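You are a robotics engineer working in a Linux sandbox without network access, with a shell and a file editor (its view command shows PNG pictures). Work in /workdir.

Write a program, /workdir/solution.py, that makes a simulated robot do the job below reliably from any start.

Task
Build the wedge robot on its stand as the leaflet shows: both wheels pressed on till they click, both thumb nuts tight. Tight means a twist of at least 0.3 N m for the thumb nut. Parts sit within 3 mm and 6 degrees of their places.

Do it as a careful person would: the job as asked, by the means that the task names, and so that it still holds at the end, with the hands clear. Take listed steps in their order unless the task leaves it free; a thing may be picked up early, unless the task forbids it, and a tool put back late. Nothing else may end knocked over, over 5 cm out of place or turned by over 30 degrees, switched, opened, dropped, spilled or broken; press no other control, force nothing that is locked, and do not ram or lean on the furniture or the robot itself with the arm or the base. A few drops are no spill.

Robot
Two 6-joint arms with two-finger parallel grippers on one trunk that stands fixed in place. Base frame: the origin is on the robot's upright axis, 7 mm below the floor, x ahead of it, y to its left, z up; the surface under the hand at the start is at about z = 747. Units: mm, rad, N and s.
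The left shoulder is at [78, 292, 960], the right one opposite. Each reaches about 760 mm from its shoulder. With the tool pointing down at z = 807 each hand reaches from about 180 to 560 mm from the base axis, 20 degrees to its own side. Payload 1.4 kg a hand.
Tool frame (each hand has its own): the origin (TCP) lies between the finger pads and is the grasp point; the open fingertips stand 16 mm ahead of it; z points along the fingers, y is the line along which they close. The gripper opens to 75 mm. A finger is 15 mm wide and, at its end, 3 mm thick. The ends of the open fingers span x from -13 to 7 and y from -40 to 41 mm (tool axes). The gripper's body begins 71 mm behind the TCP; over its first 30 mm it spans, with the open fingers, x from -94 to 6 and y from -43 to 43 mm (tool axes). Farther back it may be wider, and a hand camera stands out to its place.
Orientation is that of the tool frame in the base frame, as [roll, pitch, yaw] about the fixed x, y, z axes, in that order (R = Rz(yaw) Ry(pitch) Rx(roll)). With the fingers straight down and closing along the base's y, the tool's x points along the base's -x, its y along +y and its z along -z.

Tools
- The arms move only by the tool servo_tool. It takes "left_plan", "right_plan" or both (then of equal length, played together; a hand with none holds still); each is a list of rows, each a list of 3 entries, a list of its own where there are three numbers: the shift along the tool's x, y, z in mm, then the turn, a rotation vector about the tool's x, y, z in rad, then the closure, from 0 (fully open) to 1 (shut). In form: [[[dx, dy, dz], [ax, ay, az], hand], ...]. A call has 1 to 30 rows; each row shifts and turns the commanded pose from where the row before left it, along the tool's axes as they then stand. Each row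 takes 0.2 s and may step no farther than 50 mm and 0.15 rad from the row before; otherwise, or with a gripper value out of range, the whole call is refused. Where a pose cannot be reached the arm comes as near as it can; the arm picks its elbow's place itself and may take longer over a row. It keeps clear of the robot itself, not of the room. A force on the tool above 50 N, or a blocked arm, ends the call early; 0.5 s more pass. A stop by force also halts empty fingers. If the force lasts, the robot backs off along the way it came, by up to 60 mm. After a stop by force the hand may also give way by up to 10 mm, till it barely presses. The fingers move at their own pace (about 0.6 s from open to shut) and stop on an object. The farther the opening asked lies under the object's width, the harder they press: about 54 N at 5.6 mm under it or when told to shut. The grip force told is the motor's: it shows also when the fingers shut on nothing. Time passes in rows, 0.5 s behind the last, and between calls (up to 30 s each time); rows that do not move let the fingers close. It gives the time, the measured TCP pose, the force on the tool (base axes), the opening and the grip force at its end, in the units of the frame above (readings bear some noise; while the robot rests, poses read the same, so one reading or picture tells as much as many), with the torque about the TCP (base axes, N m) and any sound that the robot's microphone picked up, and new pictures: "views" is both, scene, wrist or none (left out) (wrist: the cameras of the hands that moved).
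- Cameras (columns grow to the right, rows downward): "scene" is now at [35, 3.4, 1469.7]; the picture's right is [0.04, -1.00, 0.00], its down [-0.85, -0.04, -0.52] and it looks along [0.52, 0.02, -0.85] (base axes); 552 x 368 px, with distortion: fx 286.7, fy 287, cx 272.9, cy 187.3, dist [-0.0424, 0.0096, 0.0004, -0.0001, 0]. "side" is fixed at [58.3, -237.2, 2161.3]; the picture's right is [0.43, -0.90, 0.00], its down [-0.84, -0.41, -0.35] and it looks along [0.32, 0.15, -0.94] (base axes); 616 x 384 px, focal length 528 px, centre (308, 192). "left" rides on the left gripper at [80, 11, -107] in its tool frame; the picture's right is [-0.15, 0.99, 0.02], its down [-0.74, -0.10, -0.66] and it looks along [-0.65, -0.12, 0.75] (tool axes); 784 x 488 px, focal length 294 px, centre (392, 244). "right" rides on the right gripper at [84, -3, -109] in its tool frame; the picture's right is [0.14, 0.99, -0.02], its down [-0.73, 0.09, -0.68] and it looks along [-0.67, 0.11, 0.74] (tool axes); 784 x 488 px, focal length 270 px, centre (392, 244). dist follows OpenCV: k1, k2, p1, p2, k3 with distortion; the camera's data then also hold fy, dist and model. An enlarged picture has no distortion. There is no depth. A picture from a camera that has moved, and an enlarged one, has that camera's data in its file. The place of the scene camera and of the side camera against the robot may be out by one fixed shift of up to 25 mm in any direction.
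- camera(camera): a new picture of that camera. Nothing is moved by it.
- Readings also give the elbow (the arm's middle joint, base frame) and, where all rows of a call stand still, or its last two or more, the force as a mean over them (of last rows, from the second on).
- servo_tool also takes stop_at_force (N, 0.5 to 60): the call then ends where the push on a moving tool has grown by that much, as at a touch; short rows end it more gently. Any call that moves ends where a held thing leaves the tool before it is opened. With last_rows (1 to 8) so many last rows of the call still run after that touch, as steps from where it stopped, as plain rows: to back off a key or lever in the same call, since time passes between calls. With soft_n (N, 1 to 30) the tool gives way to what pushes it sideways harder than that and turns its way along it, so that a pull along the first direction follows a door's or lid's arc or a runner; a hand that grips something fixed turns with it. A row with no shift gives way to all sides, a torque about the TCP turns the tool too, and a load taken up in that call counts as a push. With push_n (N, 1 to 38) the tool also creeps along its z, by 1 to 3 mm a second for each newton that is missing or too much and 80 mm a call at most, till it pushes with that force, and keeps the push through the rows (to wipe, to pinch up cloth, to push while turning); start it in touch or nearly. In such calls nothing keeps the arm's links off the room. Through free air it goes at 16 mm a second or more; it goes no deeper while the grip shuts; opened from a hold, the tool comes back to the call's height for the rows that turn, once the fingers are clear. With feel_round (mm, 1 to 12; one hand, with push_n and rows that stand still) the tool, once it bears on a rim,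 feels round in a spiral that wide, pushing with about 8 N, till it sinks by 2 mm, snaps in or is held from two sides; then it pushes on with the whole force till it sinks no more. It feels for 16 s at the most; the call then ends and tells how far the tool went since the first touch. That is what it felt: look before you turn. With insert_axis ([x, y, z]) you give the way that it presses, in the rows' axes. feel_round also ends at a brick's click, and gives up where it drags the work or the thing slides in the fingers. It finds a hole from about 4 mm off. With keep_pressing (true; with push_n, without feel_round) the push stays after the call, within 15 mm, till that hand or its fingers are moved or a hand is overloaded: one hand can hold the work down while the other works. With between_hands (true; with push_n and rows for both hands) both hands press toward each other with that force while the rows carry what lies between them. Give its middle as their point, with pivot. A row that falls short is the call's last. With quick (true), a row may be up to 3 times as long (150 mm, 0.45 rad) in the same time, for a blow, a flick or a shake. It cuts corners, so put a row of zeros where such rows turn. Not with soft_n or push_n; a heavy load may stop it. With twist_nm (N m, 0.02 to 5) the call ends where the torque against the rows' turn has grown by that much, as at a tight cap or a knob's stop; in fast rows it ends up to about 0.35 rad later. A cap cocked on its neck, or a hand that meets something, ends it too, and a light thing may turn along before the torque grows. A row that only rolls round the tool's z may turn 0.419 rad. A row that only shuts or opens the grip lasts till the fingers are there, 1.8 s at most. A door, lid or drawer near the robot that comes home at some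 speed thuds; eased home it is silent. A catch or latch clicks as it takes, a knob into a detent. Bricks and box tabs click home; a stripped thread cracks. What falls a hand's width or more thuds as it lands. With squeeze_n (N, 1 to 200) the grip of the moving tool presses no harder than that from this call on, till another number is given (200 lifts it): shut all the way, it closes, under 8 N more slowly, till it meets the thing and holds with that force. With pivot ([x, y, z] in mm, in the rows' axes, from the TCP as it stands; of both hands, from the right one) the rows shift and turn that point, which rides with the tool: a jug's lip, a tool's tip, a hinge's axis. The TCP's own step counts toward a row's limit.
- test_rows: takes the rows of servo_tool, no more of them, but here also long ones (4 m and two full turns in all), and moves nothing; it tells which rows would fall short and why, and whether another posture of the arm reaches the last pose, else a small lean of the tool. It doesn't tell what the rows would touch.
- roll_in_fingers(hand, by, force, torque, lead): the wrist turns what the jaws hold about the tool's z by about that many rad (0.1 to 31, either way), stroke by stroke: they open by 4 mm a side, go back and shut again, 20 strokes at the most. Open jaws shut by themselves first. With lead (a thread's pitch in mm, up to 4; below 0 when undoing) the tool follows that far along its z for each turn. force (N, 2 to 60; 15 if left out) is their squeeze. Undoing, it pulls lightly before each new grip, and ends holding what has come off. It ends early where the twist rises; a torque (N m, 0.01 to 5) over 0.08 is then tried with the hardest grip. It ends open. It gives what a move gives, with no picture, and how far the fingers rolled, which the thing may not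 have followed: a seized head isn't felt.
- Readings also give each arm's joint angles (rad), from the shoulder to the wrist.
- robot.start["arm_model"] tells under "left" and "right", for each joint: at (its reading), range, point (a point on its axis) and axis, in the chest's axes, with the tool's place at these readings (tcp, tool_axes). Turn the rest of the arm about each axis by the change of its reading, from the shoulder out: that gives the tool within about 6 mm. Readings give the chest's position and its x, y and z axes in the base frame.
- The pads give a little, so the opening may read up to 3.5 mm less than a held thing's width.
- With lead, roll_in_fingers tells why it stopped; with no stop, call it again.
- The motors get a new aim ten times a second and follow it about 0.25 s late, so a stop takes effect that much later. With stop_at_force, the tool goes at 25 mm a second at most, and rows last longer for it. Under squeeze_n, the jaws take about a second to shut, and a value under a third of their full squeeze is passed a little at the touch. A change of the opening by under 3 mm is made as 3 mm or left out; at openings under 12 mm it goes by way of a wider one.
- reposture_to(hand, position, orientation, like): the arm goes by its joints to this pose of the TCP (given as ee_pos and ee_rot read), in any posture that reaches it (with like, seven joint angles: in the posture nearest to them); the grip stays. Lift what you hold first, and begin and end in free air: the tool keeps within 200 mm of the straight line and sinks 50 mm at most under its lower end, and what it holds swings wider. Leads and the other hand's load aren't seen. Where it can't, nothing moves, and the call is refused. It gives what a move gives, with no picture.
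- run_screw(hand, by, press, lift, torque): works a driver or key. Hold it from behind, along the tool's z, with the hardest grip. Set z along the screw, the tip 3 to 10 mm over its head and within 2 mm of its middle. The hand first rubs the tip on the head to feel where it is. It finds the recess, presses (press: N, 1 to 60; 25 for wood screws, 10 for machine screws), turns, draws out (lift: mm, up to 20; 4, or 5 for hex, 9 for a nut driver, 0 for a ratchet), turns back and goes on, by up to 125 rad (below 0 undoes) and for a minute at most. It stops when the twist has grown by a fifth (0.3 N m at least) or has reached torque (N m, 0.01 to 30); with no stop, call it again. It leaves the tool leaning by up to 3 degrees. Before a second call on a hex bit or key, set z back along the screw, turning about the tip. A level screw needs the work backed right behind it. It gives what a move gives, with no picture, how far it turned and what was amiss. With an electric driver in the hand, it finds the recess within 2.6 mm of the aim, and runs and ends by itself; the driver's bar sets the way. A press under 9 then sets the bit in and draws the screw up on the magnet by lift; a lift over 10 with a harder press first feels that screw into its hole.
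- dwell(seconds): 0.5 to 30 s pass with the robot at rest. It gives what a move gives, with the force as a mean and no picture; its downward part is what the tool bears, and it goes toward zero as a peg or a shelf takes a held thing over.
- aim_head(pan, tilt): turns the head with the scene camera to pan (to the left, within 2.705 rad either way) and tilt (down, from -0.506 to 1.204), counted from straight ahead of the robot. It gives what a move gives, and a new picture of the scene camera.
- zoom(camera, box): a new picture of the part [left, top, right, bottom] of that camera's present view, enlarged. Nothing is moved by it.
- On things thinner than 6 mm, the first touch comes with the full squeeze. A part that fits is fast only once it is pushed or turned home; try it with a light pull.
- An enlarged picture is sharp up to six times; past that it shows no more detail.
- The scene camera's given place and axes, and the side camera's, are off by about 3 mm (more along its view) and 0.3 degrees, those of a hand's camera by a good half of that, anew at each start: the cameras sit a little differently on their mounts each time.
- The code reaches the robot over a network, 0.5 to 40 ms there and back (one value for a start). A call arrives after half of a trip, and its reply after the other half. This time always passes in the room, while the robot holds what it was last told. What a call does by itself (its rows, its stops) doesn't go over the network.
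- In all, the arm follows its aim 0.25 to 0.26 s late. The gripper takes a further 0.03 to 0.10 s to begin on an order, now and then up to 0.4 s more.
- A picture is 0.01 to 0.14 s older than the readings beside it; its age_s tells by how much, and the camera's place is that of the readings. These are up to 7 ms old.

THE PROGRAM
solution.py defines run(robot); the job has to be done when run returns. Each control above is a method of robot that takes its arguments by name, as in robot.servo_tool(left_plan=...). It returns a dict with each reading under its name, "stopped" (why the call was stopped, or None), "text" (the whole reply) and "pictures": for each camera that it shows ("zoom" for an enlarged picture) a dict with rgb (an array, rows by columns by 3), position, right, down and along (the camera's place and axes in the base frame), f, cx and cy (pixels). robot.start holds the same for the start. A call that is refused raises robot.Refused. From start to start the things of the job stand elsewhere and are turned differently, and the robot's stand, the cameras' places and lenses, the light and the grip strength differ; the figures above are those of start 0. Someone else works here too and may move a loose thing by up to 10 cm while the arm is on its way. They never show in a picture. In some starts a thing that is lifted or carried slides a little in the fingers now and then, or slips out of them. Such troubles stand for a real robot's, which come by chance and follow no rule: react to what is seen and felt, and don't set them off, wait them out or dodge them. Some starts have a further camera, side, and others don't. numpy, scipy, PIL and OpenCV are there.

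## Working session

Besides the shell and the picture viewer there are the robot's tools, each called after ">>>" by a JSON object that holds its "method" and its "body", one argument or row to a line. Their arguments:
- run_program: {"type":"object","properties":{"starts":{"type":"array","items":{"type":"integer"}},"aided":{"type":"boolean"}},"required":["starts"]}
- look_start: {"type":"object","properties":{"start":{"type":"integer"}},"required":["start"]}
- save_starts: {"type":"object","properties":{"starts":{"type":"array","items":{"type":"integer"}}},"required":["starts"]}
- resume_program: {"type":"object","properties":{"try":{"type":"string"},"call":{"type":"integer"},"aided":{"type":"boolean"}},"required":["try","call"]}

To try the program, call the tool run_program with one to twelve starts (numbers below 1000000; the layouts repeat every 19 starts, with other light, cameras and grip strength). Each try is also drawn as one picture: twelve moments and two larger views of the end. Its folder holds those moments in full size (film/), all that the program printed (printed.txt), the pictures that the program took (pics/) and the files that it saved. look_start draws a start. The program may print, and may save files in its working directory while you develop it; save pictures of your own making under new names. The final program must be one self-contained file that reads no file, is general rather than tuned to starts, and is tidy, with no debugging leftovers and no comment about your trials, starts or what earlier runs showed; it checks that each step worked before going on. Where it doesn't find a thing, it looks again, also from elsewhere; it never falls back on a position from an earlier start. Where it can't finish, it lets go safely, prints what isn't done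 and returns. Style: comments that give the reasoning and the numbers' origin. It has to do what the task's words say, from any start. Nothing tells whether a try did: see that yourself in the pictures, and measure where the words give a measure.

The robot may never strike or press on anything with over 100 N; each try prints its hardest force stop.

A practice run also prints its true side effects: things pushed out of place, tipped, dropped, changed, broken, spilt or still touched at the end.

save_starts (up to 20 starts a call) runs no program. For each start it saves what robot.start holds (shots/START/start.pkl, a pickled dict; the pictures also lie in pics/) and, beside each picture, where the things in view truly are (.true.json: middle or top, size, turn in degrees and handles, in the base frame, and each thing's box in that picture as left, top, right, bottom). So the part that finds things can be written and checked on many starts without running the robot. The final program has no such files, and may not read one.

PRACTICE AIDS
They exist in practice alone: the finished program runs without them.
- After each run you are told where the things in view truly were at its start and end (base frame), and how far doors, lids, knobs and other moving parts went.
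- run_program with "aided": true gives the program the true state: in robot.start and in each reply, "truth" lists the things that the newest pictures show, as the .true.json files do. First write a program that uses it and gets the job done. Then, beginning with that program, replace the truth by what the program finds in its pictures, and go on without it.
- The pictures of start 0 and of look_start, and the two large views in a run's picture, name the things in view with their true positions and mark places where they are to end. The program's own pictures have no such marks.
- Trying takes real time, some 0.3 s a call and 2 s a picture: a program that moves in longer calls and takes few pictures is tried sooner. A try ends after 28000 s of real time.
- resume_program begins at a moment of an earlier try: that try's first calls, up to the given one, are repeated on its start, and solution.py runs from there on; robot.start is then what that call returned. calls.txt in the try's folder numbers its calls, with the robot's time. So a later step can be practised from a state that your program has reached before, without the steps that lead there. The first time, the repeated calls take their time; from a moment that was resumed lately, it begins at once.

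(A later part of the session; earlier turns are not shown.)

```bash
cd /workdir && cat src/i_find.py src/g_kit.py
```

```text
# --------------------------------------------------------- finding parts

# Chance lays up to half of a part's edges on those of other things.
SURE = .6


def shows_bore(view, wheel, side):
    """The bore's side is plain but for its middle; the other has a plain middle in a dish. None: in doubt."""
    scale = np.ptp(wheel.shape.corners[:, 0]) / 16
    relief = []
    for radii in np.linspace(0, 4, 6), np.linspace(10, 14, 6):
        spokes = [view.colours(apply(wheel.T @ turn(angle, 0, 0), scale * corners_of([8 * side], radii, [0])))
                  for angle in np.arange(24) * np.pi / 12]
        steps = [np.ptp(np.log(spoke[:, :2].mean(1) + 10)) for spoke in spokes if len(spoke) == len(radii)]
        if len(steps) < 16:
            return None
        relief.append(np.median(steps))
    # The middle has over 3 times the rim's relief on the one side, and under 0.7 times on the other.
    return True if relief[0] > 2 * relief[1] else False if relief[0] < .9 * relief[1] else None


def shows_label(view, box, side):
    """The label is white and black; the case round it has a strong colour unless glare pales it. None: in doubt."""
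    half = np.ptp(box.shape.corners, axis=0) / 2 * (1, 1, side)
    middle, tone = box.T @ shift(*box.shape.middle), GREEN if box.kind.name == 'receiver' else BLUE
    label, case = (unit(view.colours(apply(middle, half * corners_of(np.arange(-.75, .8, .1), ys, [1])))) @ tone
                   for ys in ((-.4, -.15, .15, .4), (-.78, .78)))
    if len(label) < 56 or len(case) < 21 or np.median(case) < .2:
        return None
    return np.percentile(label, 40) < .45 * np.median(case)


def face(part, view):
    """Wheels and boxes have the same outline both ways up; the bore and the label tell which way they lie."""
    if part.kind.name not in ('wheel', 'receiver', 'battery'):
        part.faced = True
        return
    # The label lies on the side that leaves the seat first, the bore on the other. Too flat a look shows neither.
    test, side, flattest = (shows_bore, -1, .27) if part.kind.name == 'wheel' else (shows_label, 1, .38)
    toward = unit(apply(inv(part.T), view.T[:3, 3]) - part.shape.middle) @ part.kind.out
    marked = test(view, part, np.sign(toward)) if abs(toward) > flattest else None
    if marked is not None:
        part.faced = True
        if marked != (np.sign(toward) == side):
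            part.T = part.T @ about(part.shape.middle, np.pi * np.roll(part.kind.out, -1))


class Plan:
    """A view redrawn from straight above, one pixel a millimetre, in the board's frame."""

    # The board with a hand's width round it, which is as far as anyone moves a part.
    CORNER, SIZE = np.array([-490, -265]), (980, 510)
    CELLS = np.dstack(np.meshgrid(*map(np.arange, SIZE)))

    def __init__(self, bench, view):
        self.bench, self.view = bench, view
        self.pixels = view.project(self.point(self.CELLS)).astype(np.float32)
        self.colour = cv2.GaussianBlur(cv2.remap(view.blurred(.8), self.pixels, None, cv2.INTER_LINEAR,
                                                 borderMode=cv2.BORDER_REFLECT), (0, 0), 1)
        view.cover(corners_of((60, 172), (-410, 410), (880, 893)))
        self.covered = view.covered
        self.cues = {}

    def point(self, cell):
        """The place of a cell, at half a part's height."""
        flat = np.asarray(cell) + self.CORNER
        return apply(self.bench.board, np.concatenate([flat, np.full(flat.shape[:-1] + (1,), 12)], -1))

    def cue(self, name):
        if name not in self.cues:
            r, g, b = self.colour.transpose(2, 0, 1) / (self.colour.max(2) + 30)
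            if name == 'dark':
                # Darker than a shadow, and no wider than a wheel.
                cue = cv2.morphologyEx(np.log(self.colour.max(2) + 30), cv2.MORPH_BLACKHAT, np.ones((61, 61))) - .5
            elif name == 'odd':
                # A shadow dims all colours alike; steel and brass differ in hue from the wood round them.
                around = cv2.medianBlur(self.colour.astype(np.uint8), 91)
                cue = np.ptp(np.log((self.colour + 30) / (around + 30.)), axis=2) - .12
            else:
                cue = {'blue': np.minimum(b - r, 2 * (b - g)), 'green': np.minimum(g - r, 2 * (g - b)),
                       'red': np.minimum(r - g, r - 2 * g + b)}[name] - .04
            self.cues[name] = np.maximum(cue, 0)
        return self.cues[name]

    def open_ground(self, things):
        """1 where the view shows something other than the robot and these things."""
        view = self.view
        view.covered = self.covered.copy()
        for shape, T in things:
            if apply(inv(view.T) @ T, shape.corners)[:, 2].min() > 10:
                view.cover(apply(T, shape.corners), 4 * view.pixels_per_mm(T[:3, 3]))
        return 1 - cv2.remap(view.covered, self.pixels, None, cv2.INTER_NEAREST, borderValue=1)


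class Finder:
    """Colour proposes where a part may lie; its edges in a closer picture decide."""

    def __init__(self, bench):
        self.bench = bench
        self.bare, self.lost = None, {}
        # Off the board come the leaflet's pictures, the table's edge and the floor.
        self.likely = np.interp((np.abs(Plan.CELLS + Plan.CORNER) - bench.scale * BOARD).max(2), (10, 50), (1, .2))

    def missing(self, kind):
        return sum(part.kind is kind for part in self.bench.parts) < len(kind.seats)

    def guesses(self, kind, view, point, things):
        """Sets of poses for a part seen at about this point, the likeliest set first."""
        bench = self.bench
        step = np.clip(400 / kind.shape.reach, 6, 15)

        def lying(rest, level):
            foot = np.r_[view.on_level(view.project(point), level + 12)[:2], level]
            return [kind.lying(foot, yaw, rest) for yaw in kind.yaws(rest, step)]

        def tipped(poses, axes):
            return [about(apply(T, kind.shape.middle), axis) @ T for T in poses for axis in axes]

        level, brink = bench.ground_at(point)
        yield lying(kind.rests[0], level)
        if brink is not None:
            yield tipped(lying(kind.rests[0], bench.board_z - 4), [brink * angle for angle in (.25, .5, .75)])
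        for rest in kind.rests[1:]:
            yield lying(rest, level)
        if kind in self.lost:
            # A part that fell may lie at any slant, on the first thing that the line of sight comes near.
            sight = np.array([view.on_level(view.project(point), level + z) for z in range(90, 11, -3)])
            near = np.min([shape.gap(apply(inv(T), sight)) for shape, T in things], axis=0) < 10
            level = sight[near.argmax() if near.any() else -1, 2] - 12
            axes = [rz(k * 2 * np.pi / count) @ EX * angle for angle, count in ((0, 1), (.28, 6), (.56, 10))
                    for k in range(count)]
            for rest in kind.rests:
                yield tipped(lying(rest, level), axes)

    def identify(self, kind, view, point, things):
        found = Fit(None)
        for guesses in self.guesses(kind, view, point, things):
            prior = belief((10, 10, 4), (.05, .05, .2), pose(guesses[0][:3, :3].T))
            other = seek(view, kind.shape, guesses, prior, min(kind.shape.reach, 32), things, level=True,
                         grain=np.clip(kind.shape.reach / 30, .9, 2), tries=3 + len(guesses) // 50)
            if other.length > 2 * kind.shape.reach and other.merit > found.merit + .05:
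                found = other
            if found.support > .8:
                break
        return found

    def add(self, part, view):
        """A picture gives the distance to 1.5 % at worst; the ground under the part gives it better."""
        bench = self.bench
        face(part, view)
        ray = part.middle - view.T[:3, 3]
        farther = -bench.over_ground(apply(part.T, part.shape.corners)) / ray[2]
        if abs(farther) < .015:
            part.T = shift(*(farther * ray)) @ part.T
        bench.parts.append(part)

    def scan(self, camera, plans, kinds, near=None):
        """Add the missing parts of these kinds that the plans show on open ground or, near a point, on anything."""
        bench = self.bench
        # The surest colours first, so that the parts they find are out of the way of the vaguer ones.
        for colour in ('red', 'blue', 'green', 'dark', 'odd'):
            likely = self.likely.copy()
            if near is not None:
                likely *= np.exp(-(norm((plans[0].point(Plan.CELLS) - near)[..., :2], axis=2) / 110) ** 2)
            for _ in range(6):
                wanted = [kind for kind in kinds if kind.cue == colour and self.missing(kind)]
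                if not wanted:
                    break
                things = bench.things()
                alike = [(part.shape, part.T) for part in bench.parts if part.kind in wanted]
                known = things + bench.fixtures[1:] if near is None else alike
                cue = np.max([plan.cue(colour) * plan.open_ground(known) for plan in plans], 0)
                cue = cv2.GaussianBlur(cue * likely, (0, 0), 8)
                u, v = np.unravel_index(cue.argmax(), cue.shape)[::-1]
                if cue.max() < .008:
                    break
                point = plans[0].point((u, v))
                view = camera.look(point, max(kind.shape.reach for kind in wanted) + 30)
                fits = {self.identify(kind, view, point, things): kind for kind in wanted}
                found = max(fits, key=lambda f: (f.support - SURE) * f.length)
                part = Part(fits[found], found.T)
                if found.support > SURE and all(norm(part.middle - other.middle) > 14 for other in bench.parts):
                    self.add(part, view)
                else:
                    cv2.circle(likely, (int(u), int(v)), 28, 0, -1)

    def from_head(self, kinds):
        bench = self.bench
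        bench.park()
        plans = [Plan(bench, bench.rig.look(apply(bench.board, (x, y, 10)), 140))
                 for x, y in product((-300, 0, 300), (-110, 90))]
        if self.bare is None:
            marked = np.min([np.where(plan.open_ground([]), plan.cue('odd') + plan.cue('dark'), 1)
                             for plan in plans], axis=0)
            self.bare = cv2.distanceTransform((marked < .12).astype(np.uint8), cv2.DIST_L2, 3)
        self.scan(bench.rig, plans, kinds)

    def bare_round(self, point):
        """How far from this point the first look showed nothing on the board, not even a wheel's chock."""
        u, v = (apply(inv(self.bench.board), point)[:2] - Plan.CORNER).astype(int)
        return self.bare[v, u]

    def from_hand(self, arm, kinds):
        self.scan(arm, [Plan(self.bench, arm.look())], kinds)

    def lose(self, arm, part):
        """A part is not where it was thought to be: forget it, and look round from this hand."""
        self.bench.mark(part, None)
        self.bench.parts.remove(part)
        self.lost[part.kind] = part
        self.from_hand(arm, [part.kind])

    def search(self, kinds):
        """With the head first; then with the hands, which also see the strip that the robot's shelf hides."""
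        bench = self.bench
        if any(map(self.missing, kinds)):
            self.from_head(kinds)
        for kind in 2 * kinds:
            if kind in self.lost and self.missing(kind):
                arm = bench.visit(self.lost[kind], 120)
                self.scan(arm, [Plan(bench, arm.look())], [kind], self.lost[kind].middle)
        for x, y, arm in product((250, 400), (330, 150, -30), bench.rig.arms[::-1]):
            if not any(map(self.missing, kinds)):
                break
            bench.park(arm)
            arm.closure = 0.
            bench.travel(arm, pose(rz(-arm.sign * 100 * DEG) @ TOOL_DOWN @ rotv([0, .2, 0]),
                                   (x, arm.sign * y, bench.board_z + (190 if x < 300 else 150))))
            self.from_hand(arm, kinds)


# --------------------------------------------------------------- the kit

class Grip:
    """The tool's pose in a part's frame, the width between the pads, and how much less it is liked."""

    def __init__(self, T, width, cost):
        self.T, self.width, self.cost = T, width, cost


def grips_from_above(spot, width, yaws, cost=0., leans=range(-30, 51, 5), rest=np.eye(4)):
    """Grips whose fingertips reach down to a spot; a lean above 0 lowers the camera's side."""
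    grips = []
    for yaw, lean in product(yaws, leans):
        R = rz(yaw * DEG) @ TOOL_DOWN @ rotv([0, -lean * DEG, 0])
        # The pads' middle lies 10 mm ahead of the TCP, the tips' corners 16.3 mm, and 7 mm to each side.
        low = min((R @ (x, 0, 16.3))[2] for x in (-7, 7))
        T = inv(rest) @ pose(R, apply(rest, spot) - (*(10 * R[:2, 2]), low))
        grips.append(Grip(T, width, cost + (lean / 20) ** 2))
    return grips


class Kind:
    """A sort of part.

    cue: the colour that gives it away; turns: the turns that leave it the same;
    rests: the ways it can lie, the usual one first; seats: its poses on the chassis;
    out: the direction in which it leaves a seat; entry: how far out it first touches;
    force: the push (N) that seats it.
    """

    def __init__(self, name, shape, cue, turns, rests, grips, seats, entry, force, out=EZ):
        self.name, self.shape, self.cue, self.turns = name, shape, cue, turns
        self.grips, self.seats, self.entry, self.force, self.out = grips, seats, entry, force, out
        self.rests = [np.eye(4)] + rests

    def lying(self, point, yaw, rest):
        """The pose in which it rests on a level, with its middle over a point of that level."""
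        T = turn(0, 0, yaw) @ rest @ shift(*-self.shape.middle)
        return shift(*point) @ shift(0, 0, -apply(T, self.shape.corners)[:, 2].min()) @ T

    def misfit(self, seen):
        """How far out, aside and askew a part is, from its pose against its seat."""
        offset = apply(seen, self.shape.middle) - self.shape.middle
        depth = offset @ self.out
        angle = min(angle_of(seen @ t) for t in self.turns)
        if self.name in ('wheel', 'nut'):
            angle = angle_between(seen[:3, :3] @ self.out, self.out)
        return depth, norm(offset - depth * self.out), angle

    def started(self, seen):
        """Once a part is in, rails or studs hold it within 1 mm, so a few more aside are the camera's error."""
        depth, aside, angle = self.misfit(seen)
        return -4 < depth < min(self.entry - 2, 8) and aside < 4.5 and angle < 8 * DEG

    def home(self, seen):
        """Well within the task's 3 mm and 6 degrees."""
        depth, _, angle = self.misfit(seen)
        return self.started(seen) and depth < 2 and angle < 5 * DEG

    def yaws(self, rest, step):
        """Yaws so many degrees apart, as far as they differ."""
        alike = sum((rest @ t @ inv(rest))[2, 2] > .99 for t in self.turns)
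        return np.arange(0, 360 / alike, step) * DEG


def kit(scale):
    """The leaflet's parts in the leaflet's order. Chassis frame: x to the right, y to the motors, z up."""
    def grips(spot, width, *more, **options):
        return grips_from_above(scale * np.array(spot), scale * width, *more, **options)

    def seat(x, y, z, yaw=0):
        return pose(rz(yaw * DEG), scale * np.array([x, y, z]))

    def turns(count, axis=EZ):
        return [turn(*(axis * 2 * np.pi * k / count)) for k in range(count)]

    def box(name, cue, long, wide, high, looks, at):
        middle = (0, 0, high / 2)
        both = [grip for options in ({}, overturned) for grip in grips(middle, 2 * wide, [0, 180], **options)
                + grips(middle, 2 * long, [90, 270], long / 50, **options)]
        return Kind(name, labelled_box(scale, long, wide, high, *looks), cue, turns(2), [on_side, on_end, on_top],
                    both, [at], 7 * scale, 12)

    on_side, on_end, on_top = turn(np.pi / 2, 0, 0), turn(0, np.pi / 2, 0), turn(np.pi, 0, 0)
    overturned = dict(rest=on_top, leans=(40, 45, 50))
    return [
        Kind('motor', motor_shape(scale), 'odd', turns(4, EX), [inv(on_end)],
             grips((-13, 0, 1.5), 22, [180]) + grips((-16, 0, 1.5), 22, [180], .3) + grips((-13, 0, 1.5), 22, [0], 1),
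             [seat(-66.5, 34, 15, 180), seat(66.5, 34, 15)], 8 * scale, 10),
        Kind('wheel', wheel_shape(scale), 'dark', turns(24, EX), [on_end, inv(on_end)],
             grips((0, 0, -9), 48, [0, 180]), [seat(-80.5, 34, 15, 180), seat(80.5, 34, 15)], 12 * scale, 2.5, EX),
        box('receiver', 'green', 14, 12, 19, (1.8, (12.57, 7.34), GREEN), seat(40, -16, 4)),
        box('battery', 'blue', 28, 15, 21, (2.3, (24.9, 9.2), BLUE), seat(-22, -16, 4)),
        Kind('ramp', ramp_shape(scale), 'red', turns(1), [turn(-40 * DEG, 0, 0)],
             grips((0, -41, -12.5), 13.5, [90], leans=range(0, 46, 5))
             + grips((0, -41, -12.5), 13.5, [270], .5, leans=range(-30, 16, 5))
             + grips((0, -20.6, -10.5), 62.2, [0, 180], 1), [seat(0, -63, 28)], 27 * scale, 2.5),
        Kind('plate', plate_shape(scale), 'red', turns(2), [],
             grips((0, 0, 7), 13.3, [0, 180]) + grips((0, 0, 7), 63.4, [90, 270], 4), [seat(0, 0, 28)], 15 * scale, 4),
        Kind('nut', nut_shape(scale), 'blue', turns(6), [on_top, on_side, on_end],
             grips((0, 0, 4), 27, [0]) + grips((0, 0, 11), 27, [0], **overturned),
             [seat(0, -63, 32), seat(0, 63, 32)], 11 * scale, 2),
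    ]


class Part:
    """seat: where it was seen to sit; done: it is also fast there; faced: its sides have been told apart."""

    def __init__(self, kind, T):
        self.kind, self.shape, self.T = kind, kind.shape, T
        self.seat, self.done, self.faced = None, False, False
        self.looks = []

    @property
    def middle(self):
        return apply(self.T, self.shape.middle)
```

```bash
cd /workdir && cat src/m_fast.py; cat dev/harness.py dev/full.py; wc dev/trace.py
```

```text
# --------------------------------------------------- making the parts fast

# The task asks for 0.3 N m. A reading is good to 0.1, and the thread bears over 1.
TWIST = .58
LOBE = 60 * DEG


def arc(start, end):
    """Angles for rows that turn no faster than the soft wrist follows."""
    return np.r_[np.linspace(start, end, int(abs(end - start) / .13) + 2)[1:], end]


class Fastener:
    """Works on parts that are already on the chassis."""

    def __init__(self, bench, router, placer):
        self.bench, self.router, self.placer = bench, router, placer
        self.board = bench.board
        self.origin = self.on_board()

    def finish(self, part, seen, clicks):
        """Do what a part that was seen at this pose in its seat still needs; returns the arm that did it, if any."""
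        kind = part.kind
        if kind.name == 'nut':
            return self.tighten(part)
        if kind.name == 'wheel':
            return self.snap(part, clicks)
        if kind.name in ('ramp', 'plate'):
            return None if kind.home(seen) else self.wiggle(part)
        return None if kind.home(seen) and kind.misfit(seen)[0] < 1.2 else self.press(part)

    def approach(self, part, grips, spare=12):
        """Bring a hand down to a seated part in the best of these grips, open by so much more than it needs."""
        bench = self.bench
        holds = self.router.holds(part, bench.place @ part.seat, [spare], grips)
        if not holds:
            raise Trouble(f'there is no room for a hand at the mounted {part.kind.name}')
        arm, grip = min(holds, key=lambda key: holds[key][0] + key[1].cost + bench.parked(key[0]))
        bench.park(arm)
        arm.closure = 1 - holds[arm, grip][2] / OPENING

        def tool(height):
            return bench.place @ part.seat @ shift(0, 0, height) @ grip.T

        bench.travel(arm, tool(32))
        self.placer.inspect(arm, part, part.seat)
        arm.settle(tool(28))
        arm.glide(tool(0), step=4)
        arm.nudge(tool(0))
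        if arm.tool[2, 3] > tool(5)[2, 3]:
            raise Trouble(f'the fingers came down on the {part.kind.name}')
        return arm

    def press(self, part):
        """The pockets grip their parts with a few newtons: push one that stands proud home with the fingertips."""
        spot = (-13 * (part.kind.name == 'motor'), 0, part.shape.corners[:, 2].max() + 6)
        arm = self.approach(part, grips_from_above(spot, 0, [0, 180]), 0)
        down = arm.aim_for(shift(0, 0, -7) @ arm.true_from(arm.aim))
        arm.send(straight(arm.aim, down, 2) + [arm.pressing(down, -force * EZ, 16 * EZ) for force in range(0, 21, 2)])
        arm.withdraw(0)
        arm.fingers(OPENING)
        return arm

    def grasp(self, part):
        arm = self.approach(part, part.kind.grips)
        arm.fingers(0)
        seat = self.bench.place @ part.seat
        part.T = min((part.T @ t for t in part.kind.turns), key=lambda T: angle_of(inv(seat) @ T))
        arm.held, arm.hold = part, inv(arm.tool) @ part.T
        return arm

    def wiggle(self, part):
        """Work a part that has stuck on its studs down by its handle."""
        arm = self.grasp(part)
        self.placer.push_in(arm, part.seat, (inv(self.bench.place @ part.seat) @ part.T)[2, 3])
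        return arm

    def snap(self, wheel, clicks):
        """A wheel clicks at up to 30 N, but the board slides at 6: so squeeze it against its motor's far end."""
        bench, scale = self.bench, self.bench.scale
        arm = self.approach(wheel, grips_from_above((-25 * scale, 0, 0), 69 * scale, [90, 270]))
        arm.fingers(0)
        # Sliding the wheel on may have raised the motor in its pocket.
        arm.send([arm.pressing(arm.aim, -force * EZ, 10 * EZ) for force in (0, 2, 4, 6, 8, 8, 8)])
        span = arm.width / scale
        arm.withdraw(OPENING)
        # Over motor and wheel the fingers read 68.7 mm before the click and 67.2 after it.
        if bench.rig.clicks == clicks and not 66 < span < 67.7:
            raise Trouble('the wheel did not click')
        return arm

    def stroke_range(self, nut):
        """The arm and grip that turn a nut by most lobes at a time, and the lowest and highest yaw for them."""
        bench, options = self.bench, []
        for arm, grip in product(bench.rig.arms, nut.kind.grips):
            tools = [bench.place @ nut.seat @ turn(0, 0, yaw * DEG) @ grip.T for yaw in range(0, 360, 10)]
            free = [arm.room(T) > .04 and (bench.crowding(T, grip.width + 12, nut) or np.inf) < 3 for T in tools]
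            for low in range(36):
                count = (2 * free + [False])[low:].index(False)
                if count > 7 and not free[low - 1]:
                    lobes = min((count - 2) // 6, 3)
                    spare = (count - 1) * 10 * DEG - lobes * LOBE
                    options.append((lobes + spare / 3 - .15 * grip.cost, arm, grip,
                                    (low * 10 - 5) * DEG + spare / 2, (low + count - 1) * 10 * DEG))
        if not options:
            raise Trouble('no hand has room to turn the nut')
        return max(options, key=lambda option: option[0])[1:]

    def tighten(self, nut):
        """The wrist's own roll would swing the fingers round, so each stroke turns the hand about the stud."""
        bench, seat = self.bench, nut.seat
        arm, grip, low, high = self.stroke_range(nut)
        seen = inv(bench.place @ seat) @ nut.T

        def tool(yaw, lift=0):
            return bench.place @ seat @ shift(0, 0, seen[2, 3] + lift) @ turn(0, 0, yaw) @ grip.T

        def flats():
            return high - (high - heading(seen[:3, 0])) % LOBE

        bench.park(arm)
        arm.closure = 1 - (grip.width + 12) / OPENING
        bench.travel(arm, tool(flats(), 25))
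        first = seen = self.placer.inspect(arm, nut, seat)
        arm.settle(tool(flats(), 20))
        idle, turns = [.05], 0.
        # The thread's pitch is 1 mm, and the nut's height is seen to 2 mm.
        while turns < first[2, 3] - seen[2, 3] + 5:
            yaw = flats()
            arm.glide(tool(yaw))
            arm.nudge(tool(yaw))
            arm.fingers(0)
            if abs(arm.width + 1 - grip.width) > 4.5:
                raise Trouble('the fingers missed the nut')
            # Till the thread has caught, the nut is pressed lightly on it.
            if self.stroke(arm, tool, yaw, low, idle, 2. * (turns < 1.2 and first[2, 3] > 2)):
                arm.withdraw(grip.width + 12)
                return arm
            turns += (yaw - low) / (2 * np.pi)
            arm.ease()
            arm.fingers(grip.width + 12)
            arm.follow([tool(a) for a in arc(low, high - (high - low) % LOBE)])
            seen = self.placer.inspect(arm, nut, seat)
        raise Trouble('the nut turns without going down')

    @staticmethod
    def stroke(arm, tool, yaw, end, idle, press):
        """Turn from yaw to end unless the nut comes tight; tells whether it did.

        Once it is down, the twist grows by 0.016 N m a degree, so the steps shrink. idle
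        collects the readings of the free turning, which are the joints' friction.
        """
        twist, down = 0., False
        while yaw > end:
            angles = arc(yaw, max(end, yaw - (np.interp(twist, (.1, .45), (12, 3)) if down else 45) * DEG))
            aims = [arm.pressing(arm.aim_for(tool(a)), -press * EZ, 10 * EZ) for a in angles]
            yaw = angles[-1]
            stopped = arm.send(aims, **({} if down else dict(twist_nm=.3)))['stopped']
            if stopped:
                yaw += as_six(arm.tool @ inv(tool(yaw)))[5]
            before, twist = twist, arm.torque[2] - max(0, np.median(idle))
            if (before + twist) / 2 > TWIST:
                return True
            down = down or stopped or twist > .12
            if not down:
                idle.append(arm.torque[2])
        return False

    def on_board(self):
        """The chassis's pose on the board, as the head sees both."""
        bench, rig = self.bench, self.bench.rig
        bench.park()
        flat = belief((10, 10, .1), (.001, .001, .03))
        level = pose(rz(heading(bench.place[:3, 0])), np.r_[bench.place[:2, 3], bench.board_z + 20 * bench.scale])
        chassis = seek(rig.look(apply(level, (0, -15, 15)), 105), bench.assembly,
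                       [level @ turn(0, 0, yaw * DEG) for yaw in (-2, 0, 2)], flat, 12, bench.loose(), level=True)
        board = seek(rig.look(self.board[:3, 3], 270), board_shape(bench.scale), [self.board], flat, 12,
                     bench.things() + [(bench.shelf, np.eye(4))], level=True, grain=2)
        if chassis.support < SURE - .1:
            raise Trouble('the head does not see the chassis on its stand')
        # A board that is too like the table to be found is taken to have stayed.
        if board.support > .4:
            self.board = board.T
        return inv(self.board) @ chassis.T

    def centre(self, plate):
        """The stand holds the chassis only loosely from the sides; slide it back to its place by the plate's handle."""
        for _ in range(3):
            # Forward and yaw; the wheels lie 90 mm from the middle.
            wanted, lever = as_six(inv(self.on_board()) @ self.origin)[[1, 5]], np.array([1, 90])
            if np.abs(wanted) @ lever < 1.8:
                return
            arm = self.grasp(plate)
            place, start, lead = self.bench.place, inv(self.bench.place) @ arm.tool, wanted
            for _ in range(12):
                arm.glide(place @ pose(rz(lead[1]), lead[0] * EY) @ start, step=2)
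                missing = (wanted - as_six(inv(place) @ arm.tool @ inv(start))[[1, 5]]) * lever
                if np.abs(missing).max() < .5:
                    break
                lead = lead + (2 * missing).clip(-1.5, 1.5) / lever
            self.bench.move_chassis(arm.tool @ inv(start))
            self.placer.fetcher.let_go(arm)

# ---- development harness (never part of the final file)
import pickle, time, os, traceback
np.set_printoptions(precision=2,suppress=True,linewidth=220)
LOG=[]; TAG=['']; VIEWS=[]; BASE=[0]; TRUTH={}
_logf=open('dev.txt','w',buffering=1)
def say(*a): print(f'[{len(LOG)+BASE[0]}]',*[round(float(x),2) if isinstance(x,float) else x for x in a],file=_logf)
def six(T):
    s=as_six(T); s[3:]/=DEG; return s
_call=Rig.call
T_START=time.time(); LIMIT=[400,600]
class Halt(BaseException): pass
def _logged(self,name,**k):
    if len(LOG)>LIMIT[0] or time.time()-T_START>LIMIT[1]: say('HALT'); raise Halt()
    r=_call(self,name,**k)
    LOG.append(dict(name=name,tag=TAG[0],args=k,state={a:b for a,b in self.state.items() if a not in('pictures','text','truth')},truth=r.get('truth'),text=r['text'],aim={a.side:a.aim.copy() for a in self.arms},tool={a.side:a.tool for a in self.arms}))
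    if r['stopped']: say('STOP',name,r['stopped'])
    if name!='zoom':
        for l in r['text'].split('\n'):
            if l and not l.startswith(('t:','left_','right_','chest','head pan','left joints','right joints')): say('   TEXT',l[:250])
    return r
Rig.call=_logged
_picture=Rig.picture
def _pic(self,camera,T,point,radius):
    v=_picture(self,camera,T,point,radius)
    VIEWS.append(dict(n=len(LOG)+BASE[0],tag=TAG[0],camera=camera,T=T.copy(),f=v.f,cx=v.centre[0]+.5,cy=v.centre[1]+.5,tool={a.side:a.tool for a in self.arms},width={a.side:a.width for a in self.arms},mount={a.side:a.mount for a in self.arms},truth=LOG[-1]['truth'],fits=[]))
    v.log=VIEWS[-1]
    return v
Rig.picture=_pic
_fit=fit
def fit(views,shape,T,*a,**k):
    F=_fit(views,shape,T,*a,**k)
    for v in views:
        if hasattr(v,'log'): v.log['fits'].append((getattr(shape,'name','chassis' if len(shape.at)>500 else '?'),inv(v.T)@F.T,F.support,F.length))
    return F
def save(**k): pickle.dump(dict(log=LOG,views=VIEWS,**k),open('log.pkl','wb'))
def name_shapes(bench):
    bench.chassis.name='chassis'
    for k in bench.kinds: k.shape.name=k.name
def setup(robot):
    rig=Rig(robot); rig.first=robot.start; t=time.time()
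    for a in rig.arms: a.swing_to(park_pose(a))
    rig.aim_head(0,1.05)
    cal=Calibration(rig,find_chassis(rig)); say('rough',six(cal.rough)); cal.run()
    say('scale',round(cal.scale*100,2),'place',six(cal.place),'time',time.time()-t,'scenefix',apply(rig.scene_fix,cal.place[:3,3])-cal.place[:3,3],six(rig.scene_fix)[3:])
    for a in rig.arms: say(a.side,a.errors/DEG)
    say(np.array([l[3].support for l in cal.looks]),np.sqrt((cal.misses(cal.values)**2).mean(0))/[1,1,1,DEG,DEG,DEG])
    bench=Bench(rig,cal.scale,cal.place); name_shapes(bench)
    return bench
def checkpoint(bench,label):
    rig=bench.rig; n=len(LOG)+BASE[0]; say('CHECKPOINT',label,n)
    pickle.dump(dict(n=n,t=rig.state['t'],first=rig.first,lenses=rig.lenses,fix=rig.scene_fix,scale=bench.scale,place=bench.place,state=rig.state,
      parts=[(p.kind.name,p.T,None if p.seat is None else [i for i,s in enumerate(p.kind.seats) if s is p.seat][0]) for p in bench.parts],
      arms=[dict(errors=a.errors,mount=a.mount,aim=a.aim,closure=a.closure,hold=a.hold,held=None if a.held is None else bench.parts.index(a.held)) for a in rig.arms]),open(f'cp_{n}.pkl','wb'))
def restore(robot,path):
    D=pickle.load(open(path,'rb')); BASE[0]=D['n']
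    class F: start=D['first']
    rig=Rig(F); rig.first=D['first']; rig.robot=robot; rig.state=robot.start if 'left_ee_pos' in robot.start else D['state']; rig.lenses=D['lenses']; rig.scene_fix=D['fix']
    bench=Bench(rig,D['scale'],D['place']); name_shapes(bench); K={k.name:k for k in bench.kinds}
    for name,T,seat in D['parts']:
        p=Part(K[name],T); p.seat=None if seat is None else K[name].seats[seat]; bench.parts.append(p)
    for a,d in zip(rig.arms,D['arms']):
        a.__dict__.update(d); a.held=None if d['held'] is None else bench.parts[d['held']]
    return bench
def truth_parts(bench):
    bench.rig.look(); K={k.name:k for k in bench.kinds}; K['pack']=K['battery']
    for t in {(t['name'],round(t['centre'][1]/10)):t for e in LOG for t in e['truth'] or []}.values():
        k=K.get(t['name'].split()[-1])
        if 'chassis' in t['name']: say('true chassis',t['centre'],t['yaw'],t['foot_top_z'])
        if not k: continue
        yaws={'motor':(0,180),'wheel':(90,270),'ramp':(0,180)}.get(k.name,(0,))
        G=[pose(rz((t['yaw']+y)*DEG),t['centre'])@shift(*-k.shape.middle) for y in yaws]
        if len(G)>1:
            V=bench.rig.look(np.array(t['centre']),60); Fs=[seek(V,k.shape,[g],belief(4,.02),12,level=True) for g in G]; say(k.name,t['yaw'],[round(f.support,2) for f in Fs]); G=[G[np.argmax([f.support for f in Fs])]]
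        bench.parts.append(Part(k,G[0]))
LIMIT[:]=[1300,4500]
_print=print
def print(*a,**k):
    _print(*[str(x)[:90] for x in a],**k) if not k else _print(*a,**k)
    if not k: say('PRINT',*a)
BENCH=[]
_survey=survey
def survey(rig):
    b=_survey(rig); name_shapes(b); BENCH.append(b); say('scale',b.scale*100,fmt(b.place)); return b
trace(Fastener,'stroke_range',lambda a,r:f'{r[0].side} {r[1].cost} {r[2]/DEG:.0f} {r[3]/DEG:.0f}')
_ob=Fastener.on_board
def ob(self):
    r=_ob(self); say('on_board',fmt(r),'board',fmt(self.board),lastfits(2),tr('plate'),tr('chassis'),tr('board')); return r
Fastener.on_board=ob
for n in('press','wiggle','snap'): trace(Fastener,n)
trace(Builder,'mount',lambda a,r:f'ed {a[0].name} t={time.time()-T_START:.0f}'); trace(Bench,'visit',lambda a,r:f'{fmt(a[0])} {r.side} {r.tool[:3,3].round()}'); trace(Fetcher,'clings',lambda a,r:f'{r} {lastfits()}'); trace(Finder,'add',lambda a,r:fmt(a[0]))
_stroke=Fastener.stroke
def stroke(self,arm,*a,**k):
    n=len(LOG); T=arm.tool; r=_stroke(arm,*a,**k)
    say('stroke',' '.join(f"{-as_six(e['tool'][arm.side]@inv(T))[5]/DEG:.0f}:{e['state'][arm.side+'_torque'][2]*100:.0f}" for e in LOG[n:]),'w',arm.width); return r
Fastener.stroke=stroke
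_run=run
def run(robot):
    try: _run(robot)
    except (Exception,Halt): say(traceback.format_exc()[-700:]); _print('CRASH',traceback.format_exc()[-200:])
    finally: save(arms=BENCH and [dict(errors=a.errors,mount=a.mount) for a in BENCH[0].rig.arms],start={k:v for k,v in robot.start.items()},parts=BENCH and [(p.kind.name,p.T,p.seat,p.done) for p in BENCH[0].parts],board=BENCH and BENCH[0].board,place=BENCH and BENCH[0].place,scale=BENCH[0].scale if BENCH else .96)
  37  159 2013 dev/trace.py
```

```bash
cd /workdir && sed -n '/^class Fit/,$p' src/d_view.py; cat dev/trace.py tools/sub.py; cat src/f_cal.py
```

```text
class Fit:
    """A fitted pose, the share of its edges that were found, and how much edge (mm) was in view."""

    def __init__(self, T, support=0., length=0.):
        self.T, self.support, self.length = T, support, length
        # The less edge is in view, the more of it can fit by chance.
        self.merit = support - 15 / max(length, 15)


def best_of(fits):
    return max(fits, key=lambda found: found.merit)


def belief(mm, rad, frame=np.eye(4)):
    """Information on a small move of a part, from spreads along the axes of a frame given in the part's."""
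    R, p = frame[:3, :3], frame[:3, 3]
    change = np.zeros((6, 6))
    change[:3, :3] = change[3:, 3:] = R.T
    change[:3, 3:] = R.T @ np.cross(p, np.eye(3))
    spread = np.r_[np.broadcast_to(mm, 3), np.broadcast_to(rad, 3)]
    return change.T @ np.diag(spread ** -2.) @ change


def fit(views, shape, T, prior, span=3., others=(), expected=None):
    """Move a part from T till its edges lie on the views'. They are sought within span mm."""
    expected = T if expected is None else expected
    while True:
        last = span < .45
        slopes, places, strengths, weights, widths, errors = [], [], [], [], [], []
        for view in views:
            edges = Edges(view, shape, T, others)
            if len(edges.at) < 3:
                continue
            place, strength = edges.search(np.clip(span * np.median(edges.zoom), 3, 45))
            slopes.append(edges.slope)
            places.append(place)
            strengths.append(strength)
            weights.append(edges.weight)
            widths.append(np.maximum(span * edges.zoom * .5, .9))
            # An edge is good to 0.3 pixel and 0.08 mm of model, and errs alike over some 8 mm.
            errors.append(np.hypot(.3, .08 * edges.zoom))
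        if not slopes:
            return Fit(T)
        slope, place, strength, weight, width, error = (
            np.concatenate(x) for x in (slopes, places, strengths, weights, widths, errors))
        off = -as_six(inv(T) @ expected)
        move, rows = np.zeros(6), np.arange(len(place))
        for narrowing in (1.5, 1.2, 1, .85, .7, .7):
            miss = place - (slope @ move)[:, None]
            trust = strength / (1 + (miss / (width[:, None] * narrowing)) ** 2) ** 2
            pick = trust.argmax(1)
            w = trust[rows, pick] * weight / 8 / error ** 2
            information = prior + slope.T @ (slope * w[:, None])
            move = np.linalg.solve(information, slope.T @ (w * place[rows, pick]) - prior @ off)
        T = T @ as_pose(move)
        if last:
            hit = np.abs(place - (slope @ move)[:, None]) < 3 * error[:, None]
            length = weight.sum()
            support = (weight * (hit * np.minimum(1, 2 * strength)).max(1)).sum() / length
            return Fit(T, support, length / len(views))
        span *= .55


class Matcher:
    """Slides a part's edges over a coarse copy of a view, to come within fit's span."""

    def __init__(self, view, point, grain):
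        self.view = view
        self.cell = max(1., grain * view.pixels_per_mm(point))
        size = (int(view.width / self.cell), int(view.height / self.cell))
        self.factor = np.array(size) / (view.width, view.height)
        small = cv2.GaussianBlur(cv2.resize(view.rgb, size, interpolation=cv2.INTER_AREA).astype(np.float32),
                                 (0, 0), .6)
        level = small.max(2, keepdims=True) + 30
        self.du, self.dv = (cv2.Sobel(small, cv2.CV_32F, a, 1 - a) / (4 * level) for a in (1, 0))
        self.blank = cv2.resize(view.covered, size, interpolation=cv2.INTER_NEAREST) > 0
        self.maps = {}

    def response(self, tone, sector):
        key = (tone, sector if any(tone) else sector % 8)
        if key not in self.maps:
            c, s = np.cos(sector * np.pi / 8), np.sin(sector * np.pi / 8)
            across, along = -(c * self.du + s * self.dv), c * self.dv - s * self.du
            if any(tone):
                strength = across @ np.array(tone) - np.abs(along @ np.array(tone))
            else:
                strength = norm(across, axis=2) - 1.5 * norm(along, axis=2)
            strength = np.maximum(strength, 0).astype(np.float32)
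            strength = strength / (strength + .12)
            strength[self.blank] = .15
            self.maps[key] = np.pad(cv2.GaussianBlur(strength, (0, 0), .7), 1, constant_values=.15)
        return self.maps[key]

    def slide(self, shape, T, span, others=(), level=False):
        """The best score within span mm across the view, and the pose for it (at T's height if level)."""
        view = self.view
        edges = Edges(view, shape, T, others)
        if len(edges.at) < 8:
            return 0., T
        middle = apply(T, shape.middle)
        count = int(np.ceil(span * view.pixels_per_mm(middle) / self.cell))
        steps = np.arange(-count, count + 1)
        some = slice(None, None, 1 + len(edges.at) // 350)
        cells = np.round((edges.pixel[some] + .5) * self.factor + .5).astype(int)
        sectors = np.round(heading(edges.normal[some].T) * 8 / np.pi).astype(int) % 16
        weight = edges.weight[some]
        kinds, kind = np.unique(np.c_[edges.tone[some], sectors], axis=0, return_inverse=True)
        total = np.zeros((len(steps), len(steps)))
        for k, row in enumerate(kinds):
            response = self.response(tuple(row[:3]), int(row[3]))
            these = kind.ravel() == k
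            u = (cells[these, 0, None] + steps).clip(0, response.shape[1] - 1)
            v = (cells[these, 1, None] + steps).clip(0, response.shape[0] - 1)
            total += np.tensordot(weight[these], response[v[:, :, None], u[:, None, :]], 1)
        v, u = np.unravel_index(total.argmax(), total.shape)
        pixel = view.project(middle) + steps[[u, v]] / self.factor
        eye = view.T[:3, 3]
        if level:
            moved = shift(*(view.on_level(pixel, middle[2]) - middle)) @ T
        else:
            moved = shift(*eye) @ pose(between(middle - eye, view.ray(pixel))) @ shift(*-eye) @ T
        return total.max() / weight.sum(), moved


def seek(view, shape, guesses, prior, span, others=(), level=False, grain=1.2, tries=3):
    """Fit the most promising of several rough poses, each first slid by up to span mm."""
    matcher = Matcher(view, apply(guesses[0], shape.middle), grain)
    slid = sorted((matcher.slide(shape, T, span, others, level) for T in guesses), key=lambda s: -s[0])
    found = best_of(fit([view], shape, T, prior, 2.5 * grain, others) for _, T in slid[:tries])
    # A fit to a repeating pattern can be one repeat out.
    return best_of([found] + [fit([view], shape, found.T @ step, prior, 2.5, others) for step in shape.repeats])

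def fmt(x):
    if isinstance(x,np.ndarray) and x.shape==(4,4): return str(six(x).round(1))
    if isinstance(x,Fit): return f'{x.support:.2f}/{x.length:.0f}'
    if isinstance(x,Move): return f'{x.arm.side} cost {x.cost:.1f} w {x.grip.width:.0f} open {x.opening:.0f} lean {np.arcsin(-(x.goal@x.grip.T)[2,0])/DEG:.0f} last {x.last} to {x.goal[:3,3].round()}'
    if isinstance(x,(float,np.floating)): return f'{x:.2f}'
    if isinstance(x,Part): return f'{x.kind.name}@{x.middle.round()}'
    if isinstance(x,Kind): return x.name
    if isinstance(x,Arm): return x.side
    return str(x)
def trace(cls,name,show=lambda a,r:fmt(r)):
    f=getattr(cls,name,None)
    if f is None: return
    def g(self,*a,**k):
        r=f(self,*a,**k); say(name,show(a,r)); return r
    setattr(cls,name,g)
def lastfits(n=1):
    out=[]
    for v in VIEWS[-n:]:
        b={}
        for nm,T,s,l in v['fits']:
            if s>b.get(nm,(-1,))[0]: b[nm]=(s,l)
        out+=[f'{k[:4]} {s:.2f}/{l:.0f}' for k,(s,l) in b.items()]
    return ' '.join(out)
def tr(name,near=None):
    for e in LOG[::-1][:3]:
        c=[x for x in e['truth'] or [] if name in x['name']]
        if c:
            t=min(c,key=lambda x:0 if near is None else norm(x['centre']-near)); return f"{name}{[int(x) for x in t['centre']]} y{t['yaw']:.0f} t{t['tilt']}"
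    return ''
trace(Finder,'identify',lambda a,r:f'{a[0].name} {fmt(r)} {a[2].round()}')
trace(Router,'next_move',lambda a,r:fmt(a[0])+' '+fmt(r))
trace(Fetcher,'check',lambda a,r:f'{r} {fmt(a[1])} faced {a[1].faced} {lastfits()}')
trace(Fetcher,'take',lambda a,r:f'{r} width {a[1].arm.width}')
trace(Fetcher,'set_down',lambda a,r:''); trace(Fetcher,'put_aside',lambda a,r:fmt(a[0]))
trace(Placer,'gauge',lambda a,r:f'{fmt(r)} {lastfits()} F{a[0].force.round()} {tr(a[0].held.kind.name,a[0].tool[:3,3])} {tr("chassis")}')
trace(Placer,'inspect',lambda a,r:f'{fmt(r)} {lastfits()} {tr(a[1].kind.name,a[0].tool[:3,3])} {tr("chassis")}')
def start_no(): return int(os.getcwd().split('start')[-1])
def sub(f,a,b):
    f='/workdir/src/'+f if '/' not in f else f
    s=open(f).read(); assert s.count(a)==1,(f,a,s.count(a)); open(f,'w').write(s.replace(a,b,1))
def between_(f,a,b,new):
    p='/workdir/src/'+f; s=open(p).read(); i=s.index(a); j=len(s) if b is None else s.index(b,i); open(p,'w').write(s[:i]+new+s[j:])

# ------------------------------------------------------------ calibration

# The task gives the table as about 747 high, give or take a centimetre or so;
# board and stand add 28. It only aims the first looks.
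ROUGH_CHASSIS_Z = 770.


def hsv_of(view):
    hsv = cv2.cvtColor(view.blurred(.8) / 255, cv2.COLOR_RGB2HSV)
    return hsv[..., 0], hsv[..., 1], hsv[..., 2]


def shaken(view, shape, found, prior, others=()):
    """A fit can lock on the wrong side of a thin rail: try again from 3 mm to each side."""
    for _ in range(3):
        tries = [fit([view], shape, found.T @ shift(*(3 * d * axis)), prior, 2.5, others)
                 for axis in np.eye(3) for d in (1, -1)]
        best = best_of(tries)
        if best.support < found.support + .02:
            break
        found = best
    return found


def park_pose(arm):
    swing = arm.sign * 62 * DEG
    return pose(rz(swing) @ TOOL_DOWN, np.r_[(arm.foot + rz(swing) @ (215 * EX))[:2], 1000])


def find_chassis(rig):
    """The chassis as the head camera sees it, good to some centimetres."""
    shape = chassis_shape(.96)
    whole = rig.look()
    hue, saturation, _ = hsv_of(whole)
    # It is the most deeply orange thing of its size on the table.
    orange = cv2.blur(saturation ** 2 * ((hue < 30) | (hue > 355)), (25, 25))
    places = whole.on_level(np.dstack(np.meshgrid(np.arange(whole.width), np.arange(whole.height))),
                            ROUGH_CHASSIS_Z + 15)
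    orange[(np.abs(places[..., 0] - 450) > 250) | (np.abs(places[..., 1]) > 420)] = 0
    for _ in range(4):
        v, u = np.unravel_index(orange.argmax(), orange.shape)
        cv2.circle(orange, (int(u), int(v)), 30, 0, -1)
        view = rig.look(places[v, u], 125)
        guesses = [pose(rz(yaw * DEG), places[v, u] - 15 * EZ + view.ray(view.project(places[v, u])) * nearer)
                   for yaw in range(-150, -29, 3) for nearer in (-30, 0, 30)]
        prior = belief(40, (.005, .005, .1))
        found = shaken(view, shape, seek(view, shape, guesses, prior, 45, grain=1.6), prior)
        if found.support > .55:
            return found.T
    raise Trouble('the chassis was not found')


class Calibration:
    """The joints' errors, the hand cameras' seats, the kit's size and the chassis's place, from looks at it."""

    # Spreads: joint offsets and sag (rad), then what the fingers leave open of a camera's seat (mm, rad).
    ARM = np.r_[[.02] * 3, [.07] * 3, [.015] * 3, [.3] * 3, [.003] * 3]

    def __init__(self, rig, rough):
        self.rig, self.rough = rig, rough
        self.shape = chassis_shape(1.)
        self.spread = np.r_[.03, 25, 25, 25, .01, self.ARM, self.ARM]
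        self.values = np.zeros(len(self.spread))
        self.looks, self.mounts = [], {}

    def unpack(self, values):
        values = values * self.spread
        place = pose(rz(heading(self.rough[:3, 0]) + values[4]), self.rough[:3, 3] + values[1:4])
        return .96 + values[0], place, dict(zip(self.rig.arms, values[5:].reshape(2, -1)))

    def expected(self, values, arm, read):
        """The full-size chassis that would look the same to the hand's camera, in that camera's frame."""
        scale, place, arms = self.unpack(values)
        T = inv(arm.true_from(read, arms[arm][:9]) @ as_pose(arms[arm][9:]) @ self.mounts[arm]) @ place
        return pose(T[:3, :3], T[:3, 3] / scale)

    def misses(self, values):
        return np.array([as_six(inv(self.expected(values, arm, read)) @ found.T)
                         for arm, read, _, found in self.looks])

    def solve(self):
        trust = np.array([[min(1, found.support / .7) ** 4] for *_, found in self.looks])
        # This model of the arm is good to some 0.7 mm and 0.003 rad.
        error = np.r_[[.7] * 3, [.003] * 3]
        for _ in range(3):
            self.values = least_squares(lambda x: np.r_[(self.misses(x) / error * trust).ravel(), x],
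                                        self.values, max_nfev=4).x
            trust = np.minimum(trust, 3 / np.abs(self.misses(self.values) / error).max(1, keepdims=True))
        self.scale, self.place, arms = self.unpack(self.values)
        for arm, mount in self.mounts.items():
            arm.errors, arm.mount = arms[arm][:9], as_pose(arms[arm][9:]) @ mount

    def measure(self, arm, read, view, doubt):
        T = self.expected(self.values, arm, read)
        middle = apply(T, self.shape.middle)
        rolls = np.arange(-doubt, doubt + 1) * 2.5 * DEG
        guesses = [shift(*(middle * (1 + farther))) @ turn(*(unit(middle) * roll)) @ shift(*-middle) @ T
                   for roll in rolls for farther in np.arange(-min(doubt, 3), min(doubt, 3) + 1) * .04]
        prior = belief(20, .1)
        return shaken(view, self.shape, seek(view, self.shape, guesses, prior, 6 + 12 * doubt, grain=1.5), prior)

    def look(self, arm):
        count = sum(look[0] is arm for look in self.looks)
        doubt = (6, 4, 3, 2, 1)[min(count, 4)]
        view = arm.look(self.unpack(self.values)[1][:3, 3] + 15 * EZ, 90 + 8 * doubt)
        view.T = np.eye(4)
        self.looks.append((arm, arm.read, view, self.measure(arm, arm.read, view, doubt)))
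        self.solve()

    def viewpoints(self, arm):
        """Poses that turn every joint a good way: share of the way out, height, yaw, lean out and lean aside."""
        for share, height, yaw, out, aside in ((.75, 170, 0, 15, 0), (.85, 150, -50, 20, 15), (1, 110, -95, 15, 0),
                                               (1, 90, -30, 35, -15), (1, 90, 95, 25, 0), (.9, 110, 50, 5, -15),
                                               (.55, 130, 0, 0, 20)):
            for more in range(0, 50, 5):
                place = self.unpack(self.values)[1][:3, 3]
                way = (place - arm.foot) * (1, 1, 0)
                lean = rotv(rz(heading(way)) @ (aside * DEG, -(out + more) * DEG, 0))
                R = lean @ rz(heading(way) + yaw * DEG) @ TOOL_DOWN
                T = pose(R, place - (1 - share) * way + height * EZ)
                if arm.room(T) > .05:
                    yield T
                    break

    def run(self):
        for arm in self.rig.arms:
            for T in self.viewpoints(arm):
                arm.swing_to(T)
                if arm not in self.mounts and arm.seat_camera():
                    self.mounts[arm] = arm.mount
                if arm in self.mounts:
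                    self.look(arm)
            arm.swing_to(park_pose(arm))
        self.looks = [(arm, read, view, best_of([found, self.measure(arm, read, view, 0)]))
                      for arm, read, view, found in self.looks]
        self.solve()
        view = self.rig.look(self.rough[:3, 3] + 15 * EZ, 105)
        eye = view.T[:3, 3]
        seen = fit([view], chassis_shape(self.scale),
                   pose(self.rough[:3, :3], eye + (self.rough[:3, 3] - eye) * self.scale / .96), belief(20, .01))
        self.rig.scene_fix = self.place @ inv(seen.T)
```

```bash
cd /workdir && sed -n '/def gap/,/^$/p' src/b_shape.py; cat tmp/route_test.py; sed -n '/def true_bench/,$p' tools/lib.py; cat dev/xs.py | head -50; ls runs/029*
```

```text
    def gap(self, points):
        """About how far these points (part's frame) are outside the part."""
        return np.min([(points @ planes[:, :3].T + planes[:, 3]).max(1) for planes in self.solids], axis=0)

exec(open('/workdir/tools/lib.py').read())
class Fd:
    def bare_round(s,p): return 200
for n in map(int,sys.argv[1:]):
    rig=Rig(FakeRobot(n)); tr={}
    for f in glob.glob(f'shots/{n}/pics/*.true.json'):
        x=json.load(open(f))
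        for t in (x if isinstance(x,list) else x['things']): tr[t['name'],t['centre'][1]]=t
    if n==4: tr[0]=dict(name='chassis',centre=[436,-8,784],yaw=-92,size=[148],foot_top_z=[763])
    ch=[t for t in tr.values() if 'chassis' in t['name']][0]; s=max(ch['size'])/150
    b=Bench(rig,s,pose(rz(ch['yaw']*DEG),ch['centre'][:2]+[ch['foot_top_z'][0]])); K={k.name:k for k in b.kinds}; K['pack']=K['battery']; rng=np.random.default_rng(n)
    for t in tr.values():
        k=K.get(t['name'].split()[-1])
        if k: b.parts.append(Part(k,pose(rz((t['yaw']+(rng.choice([90,270]) if k.name=='wheel' else 0))*DEG),t['centre'])@shift(*-k.shape.middle)))
    R=Router(b,Fd()); out=[]; t0=time.time()
    for k in b.kinds:
        for seat in k.seats:
            ps=[p for p in b.parts if p.kind is k and p.seat is None]
            if not ps: continue
            p=min(ps,key=lambda p:norm(p.middle-(b.place@seat)[:3,3])); o=k.name[:2]+':'
            try:
                for i in range(3):
                    m=R.next_move(p,R.holds(p,b.place@seat,[5])); p.T=m.goal; o+=f"{m.arm.side[0]}{m.cost:.0f}"
                    if m.last: break
            except Trouble as e: o+=f'FAIL(take {len(R.holds(p,p.T))} put {len(R.holds(p,b.place@seat,[5]))} at {p.middle.round()} chassis-rel {apply(inv(b.place),p.middle).round()} chassis {six(b.place).round()})'
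            p.T=b.place@seat; p.seat=seat; out.append(o)
    print(n,f'{time.time()-t0:.0f}s',*out,flush=True)
def true_bench(n):
    rig=Rig(FakeRobot(n)); tr={}
    for f in glob.glob(f'/workdir/shots/{n}/pics/*.true.json'):
        x=json.load(open(f))
        for t in (x if isinstance(x,list) else x['things']): tr[t['name'],t['centre'][1]]=t
    if n==4: tr[0]=dict(name='chassis',centre=[436,-8,784],yaw=-92,size=[148],foot_top_z=[763])
    ch=[t for t in tr.values() if 'chassis' in t['name']][0]; s=max(ch['size'])/150
    b=Bench(rig,s,pose(rz(ch['yaw']*DEG),ch['centre'][:2]+[ch['foot_top_z'][0]])); K={k.name:k for k in b.kinds}; K['pack']=K['battery']; rng=np.random.default_rng(n)
    for t in tr.values():
        k=K.get(t['name'].split()[-1])
        if k: b.parts.append(Part(k,pose(rz((t['yaw']+(rng.choice([90,270]) if k.name=='wheel' else 0))*DEG),t['centre'])@shift(*-k.shape.middle)))
    return b
def built(D,upto=99):
    class R: arms=[]
    b=Bench(R,D['scale'],np.eye(4)); n=0
    for k in b.kinds:
        for s in k.seats:
            if n<upto: p=Part(k,s); b.parts.append(p); b.mark(p,s,True); n+=1
    return b
import re
LIMIT[:]=[4000,9000]
def run(robot):
    rig=Rig(robot)
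    for a in rig.arms: a.swing_to(park_pose(a))
    arm=rig.arms[1]; arm.swing_to(pose(rz(.5)@TOOL_DOWN,(330,-150,900))); out=[]; rng=np.random.default_rng(0); first=0
    for w in (45,25,75):
        arm.fingers(w)
        for k in range(70):
            y=rng.uniform(-470,30); z=rng.uniform(770,860); yaw=rng.uniform(-180,180)*DEG
            R=rz(yaw)@TOOL_DOWN@rotv([0,-rng.uniform(-30,30)*DEG,0])@rotv([rng.uniform(-.3,.3),0,0])
            sh=block((-200,160),(-400,400),(880,893)); H=hand_points(w)
            def dist(T): return norm(np.maximum(np.abs(apply(T,H)-sh.middle)-np.ptp(sh.corners,axis=0)/2,0),axis=1)
            x=400
            while x>100 and dist(pose(R,(x,y,z))).min()>45: x-=2
            Ts=[pose(R,(x-3*i,y,z)) for i in range(22)]
            if min(arm.room(T) for T in Ts)<0: continue
            a,b=arm.angles(arm.aim),arm.angles(shift(40,0,0)@Ts[0])
            way=[arm.tool_at(a+(b-a)*(i+1)/8) for i in range(8)]
            keep=arm.aim; rows=arm.rows(way+Ts); arm.aim=keep
            try: r=robot.test_rows(right_plan=rows)
            except robot.Refused as e: say(e); continue
            out.append((w,Ts,r['text'])); say(r['text'][:200])
    pickle.dump(out,open('t.pkl','wb'))
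calls.txt
dev.txt
film
film.png
pics
printed.txt
solution.py
t.pkl
```

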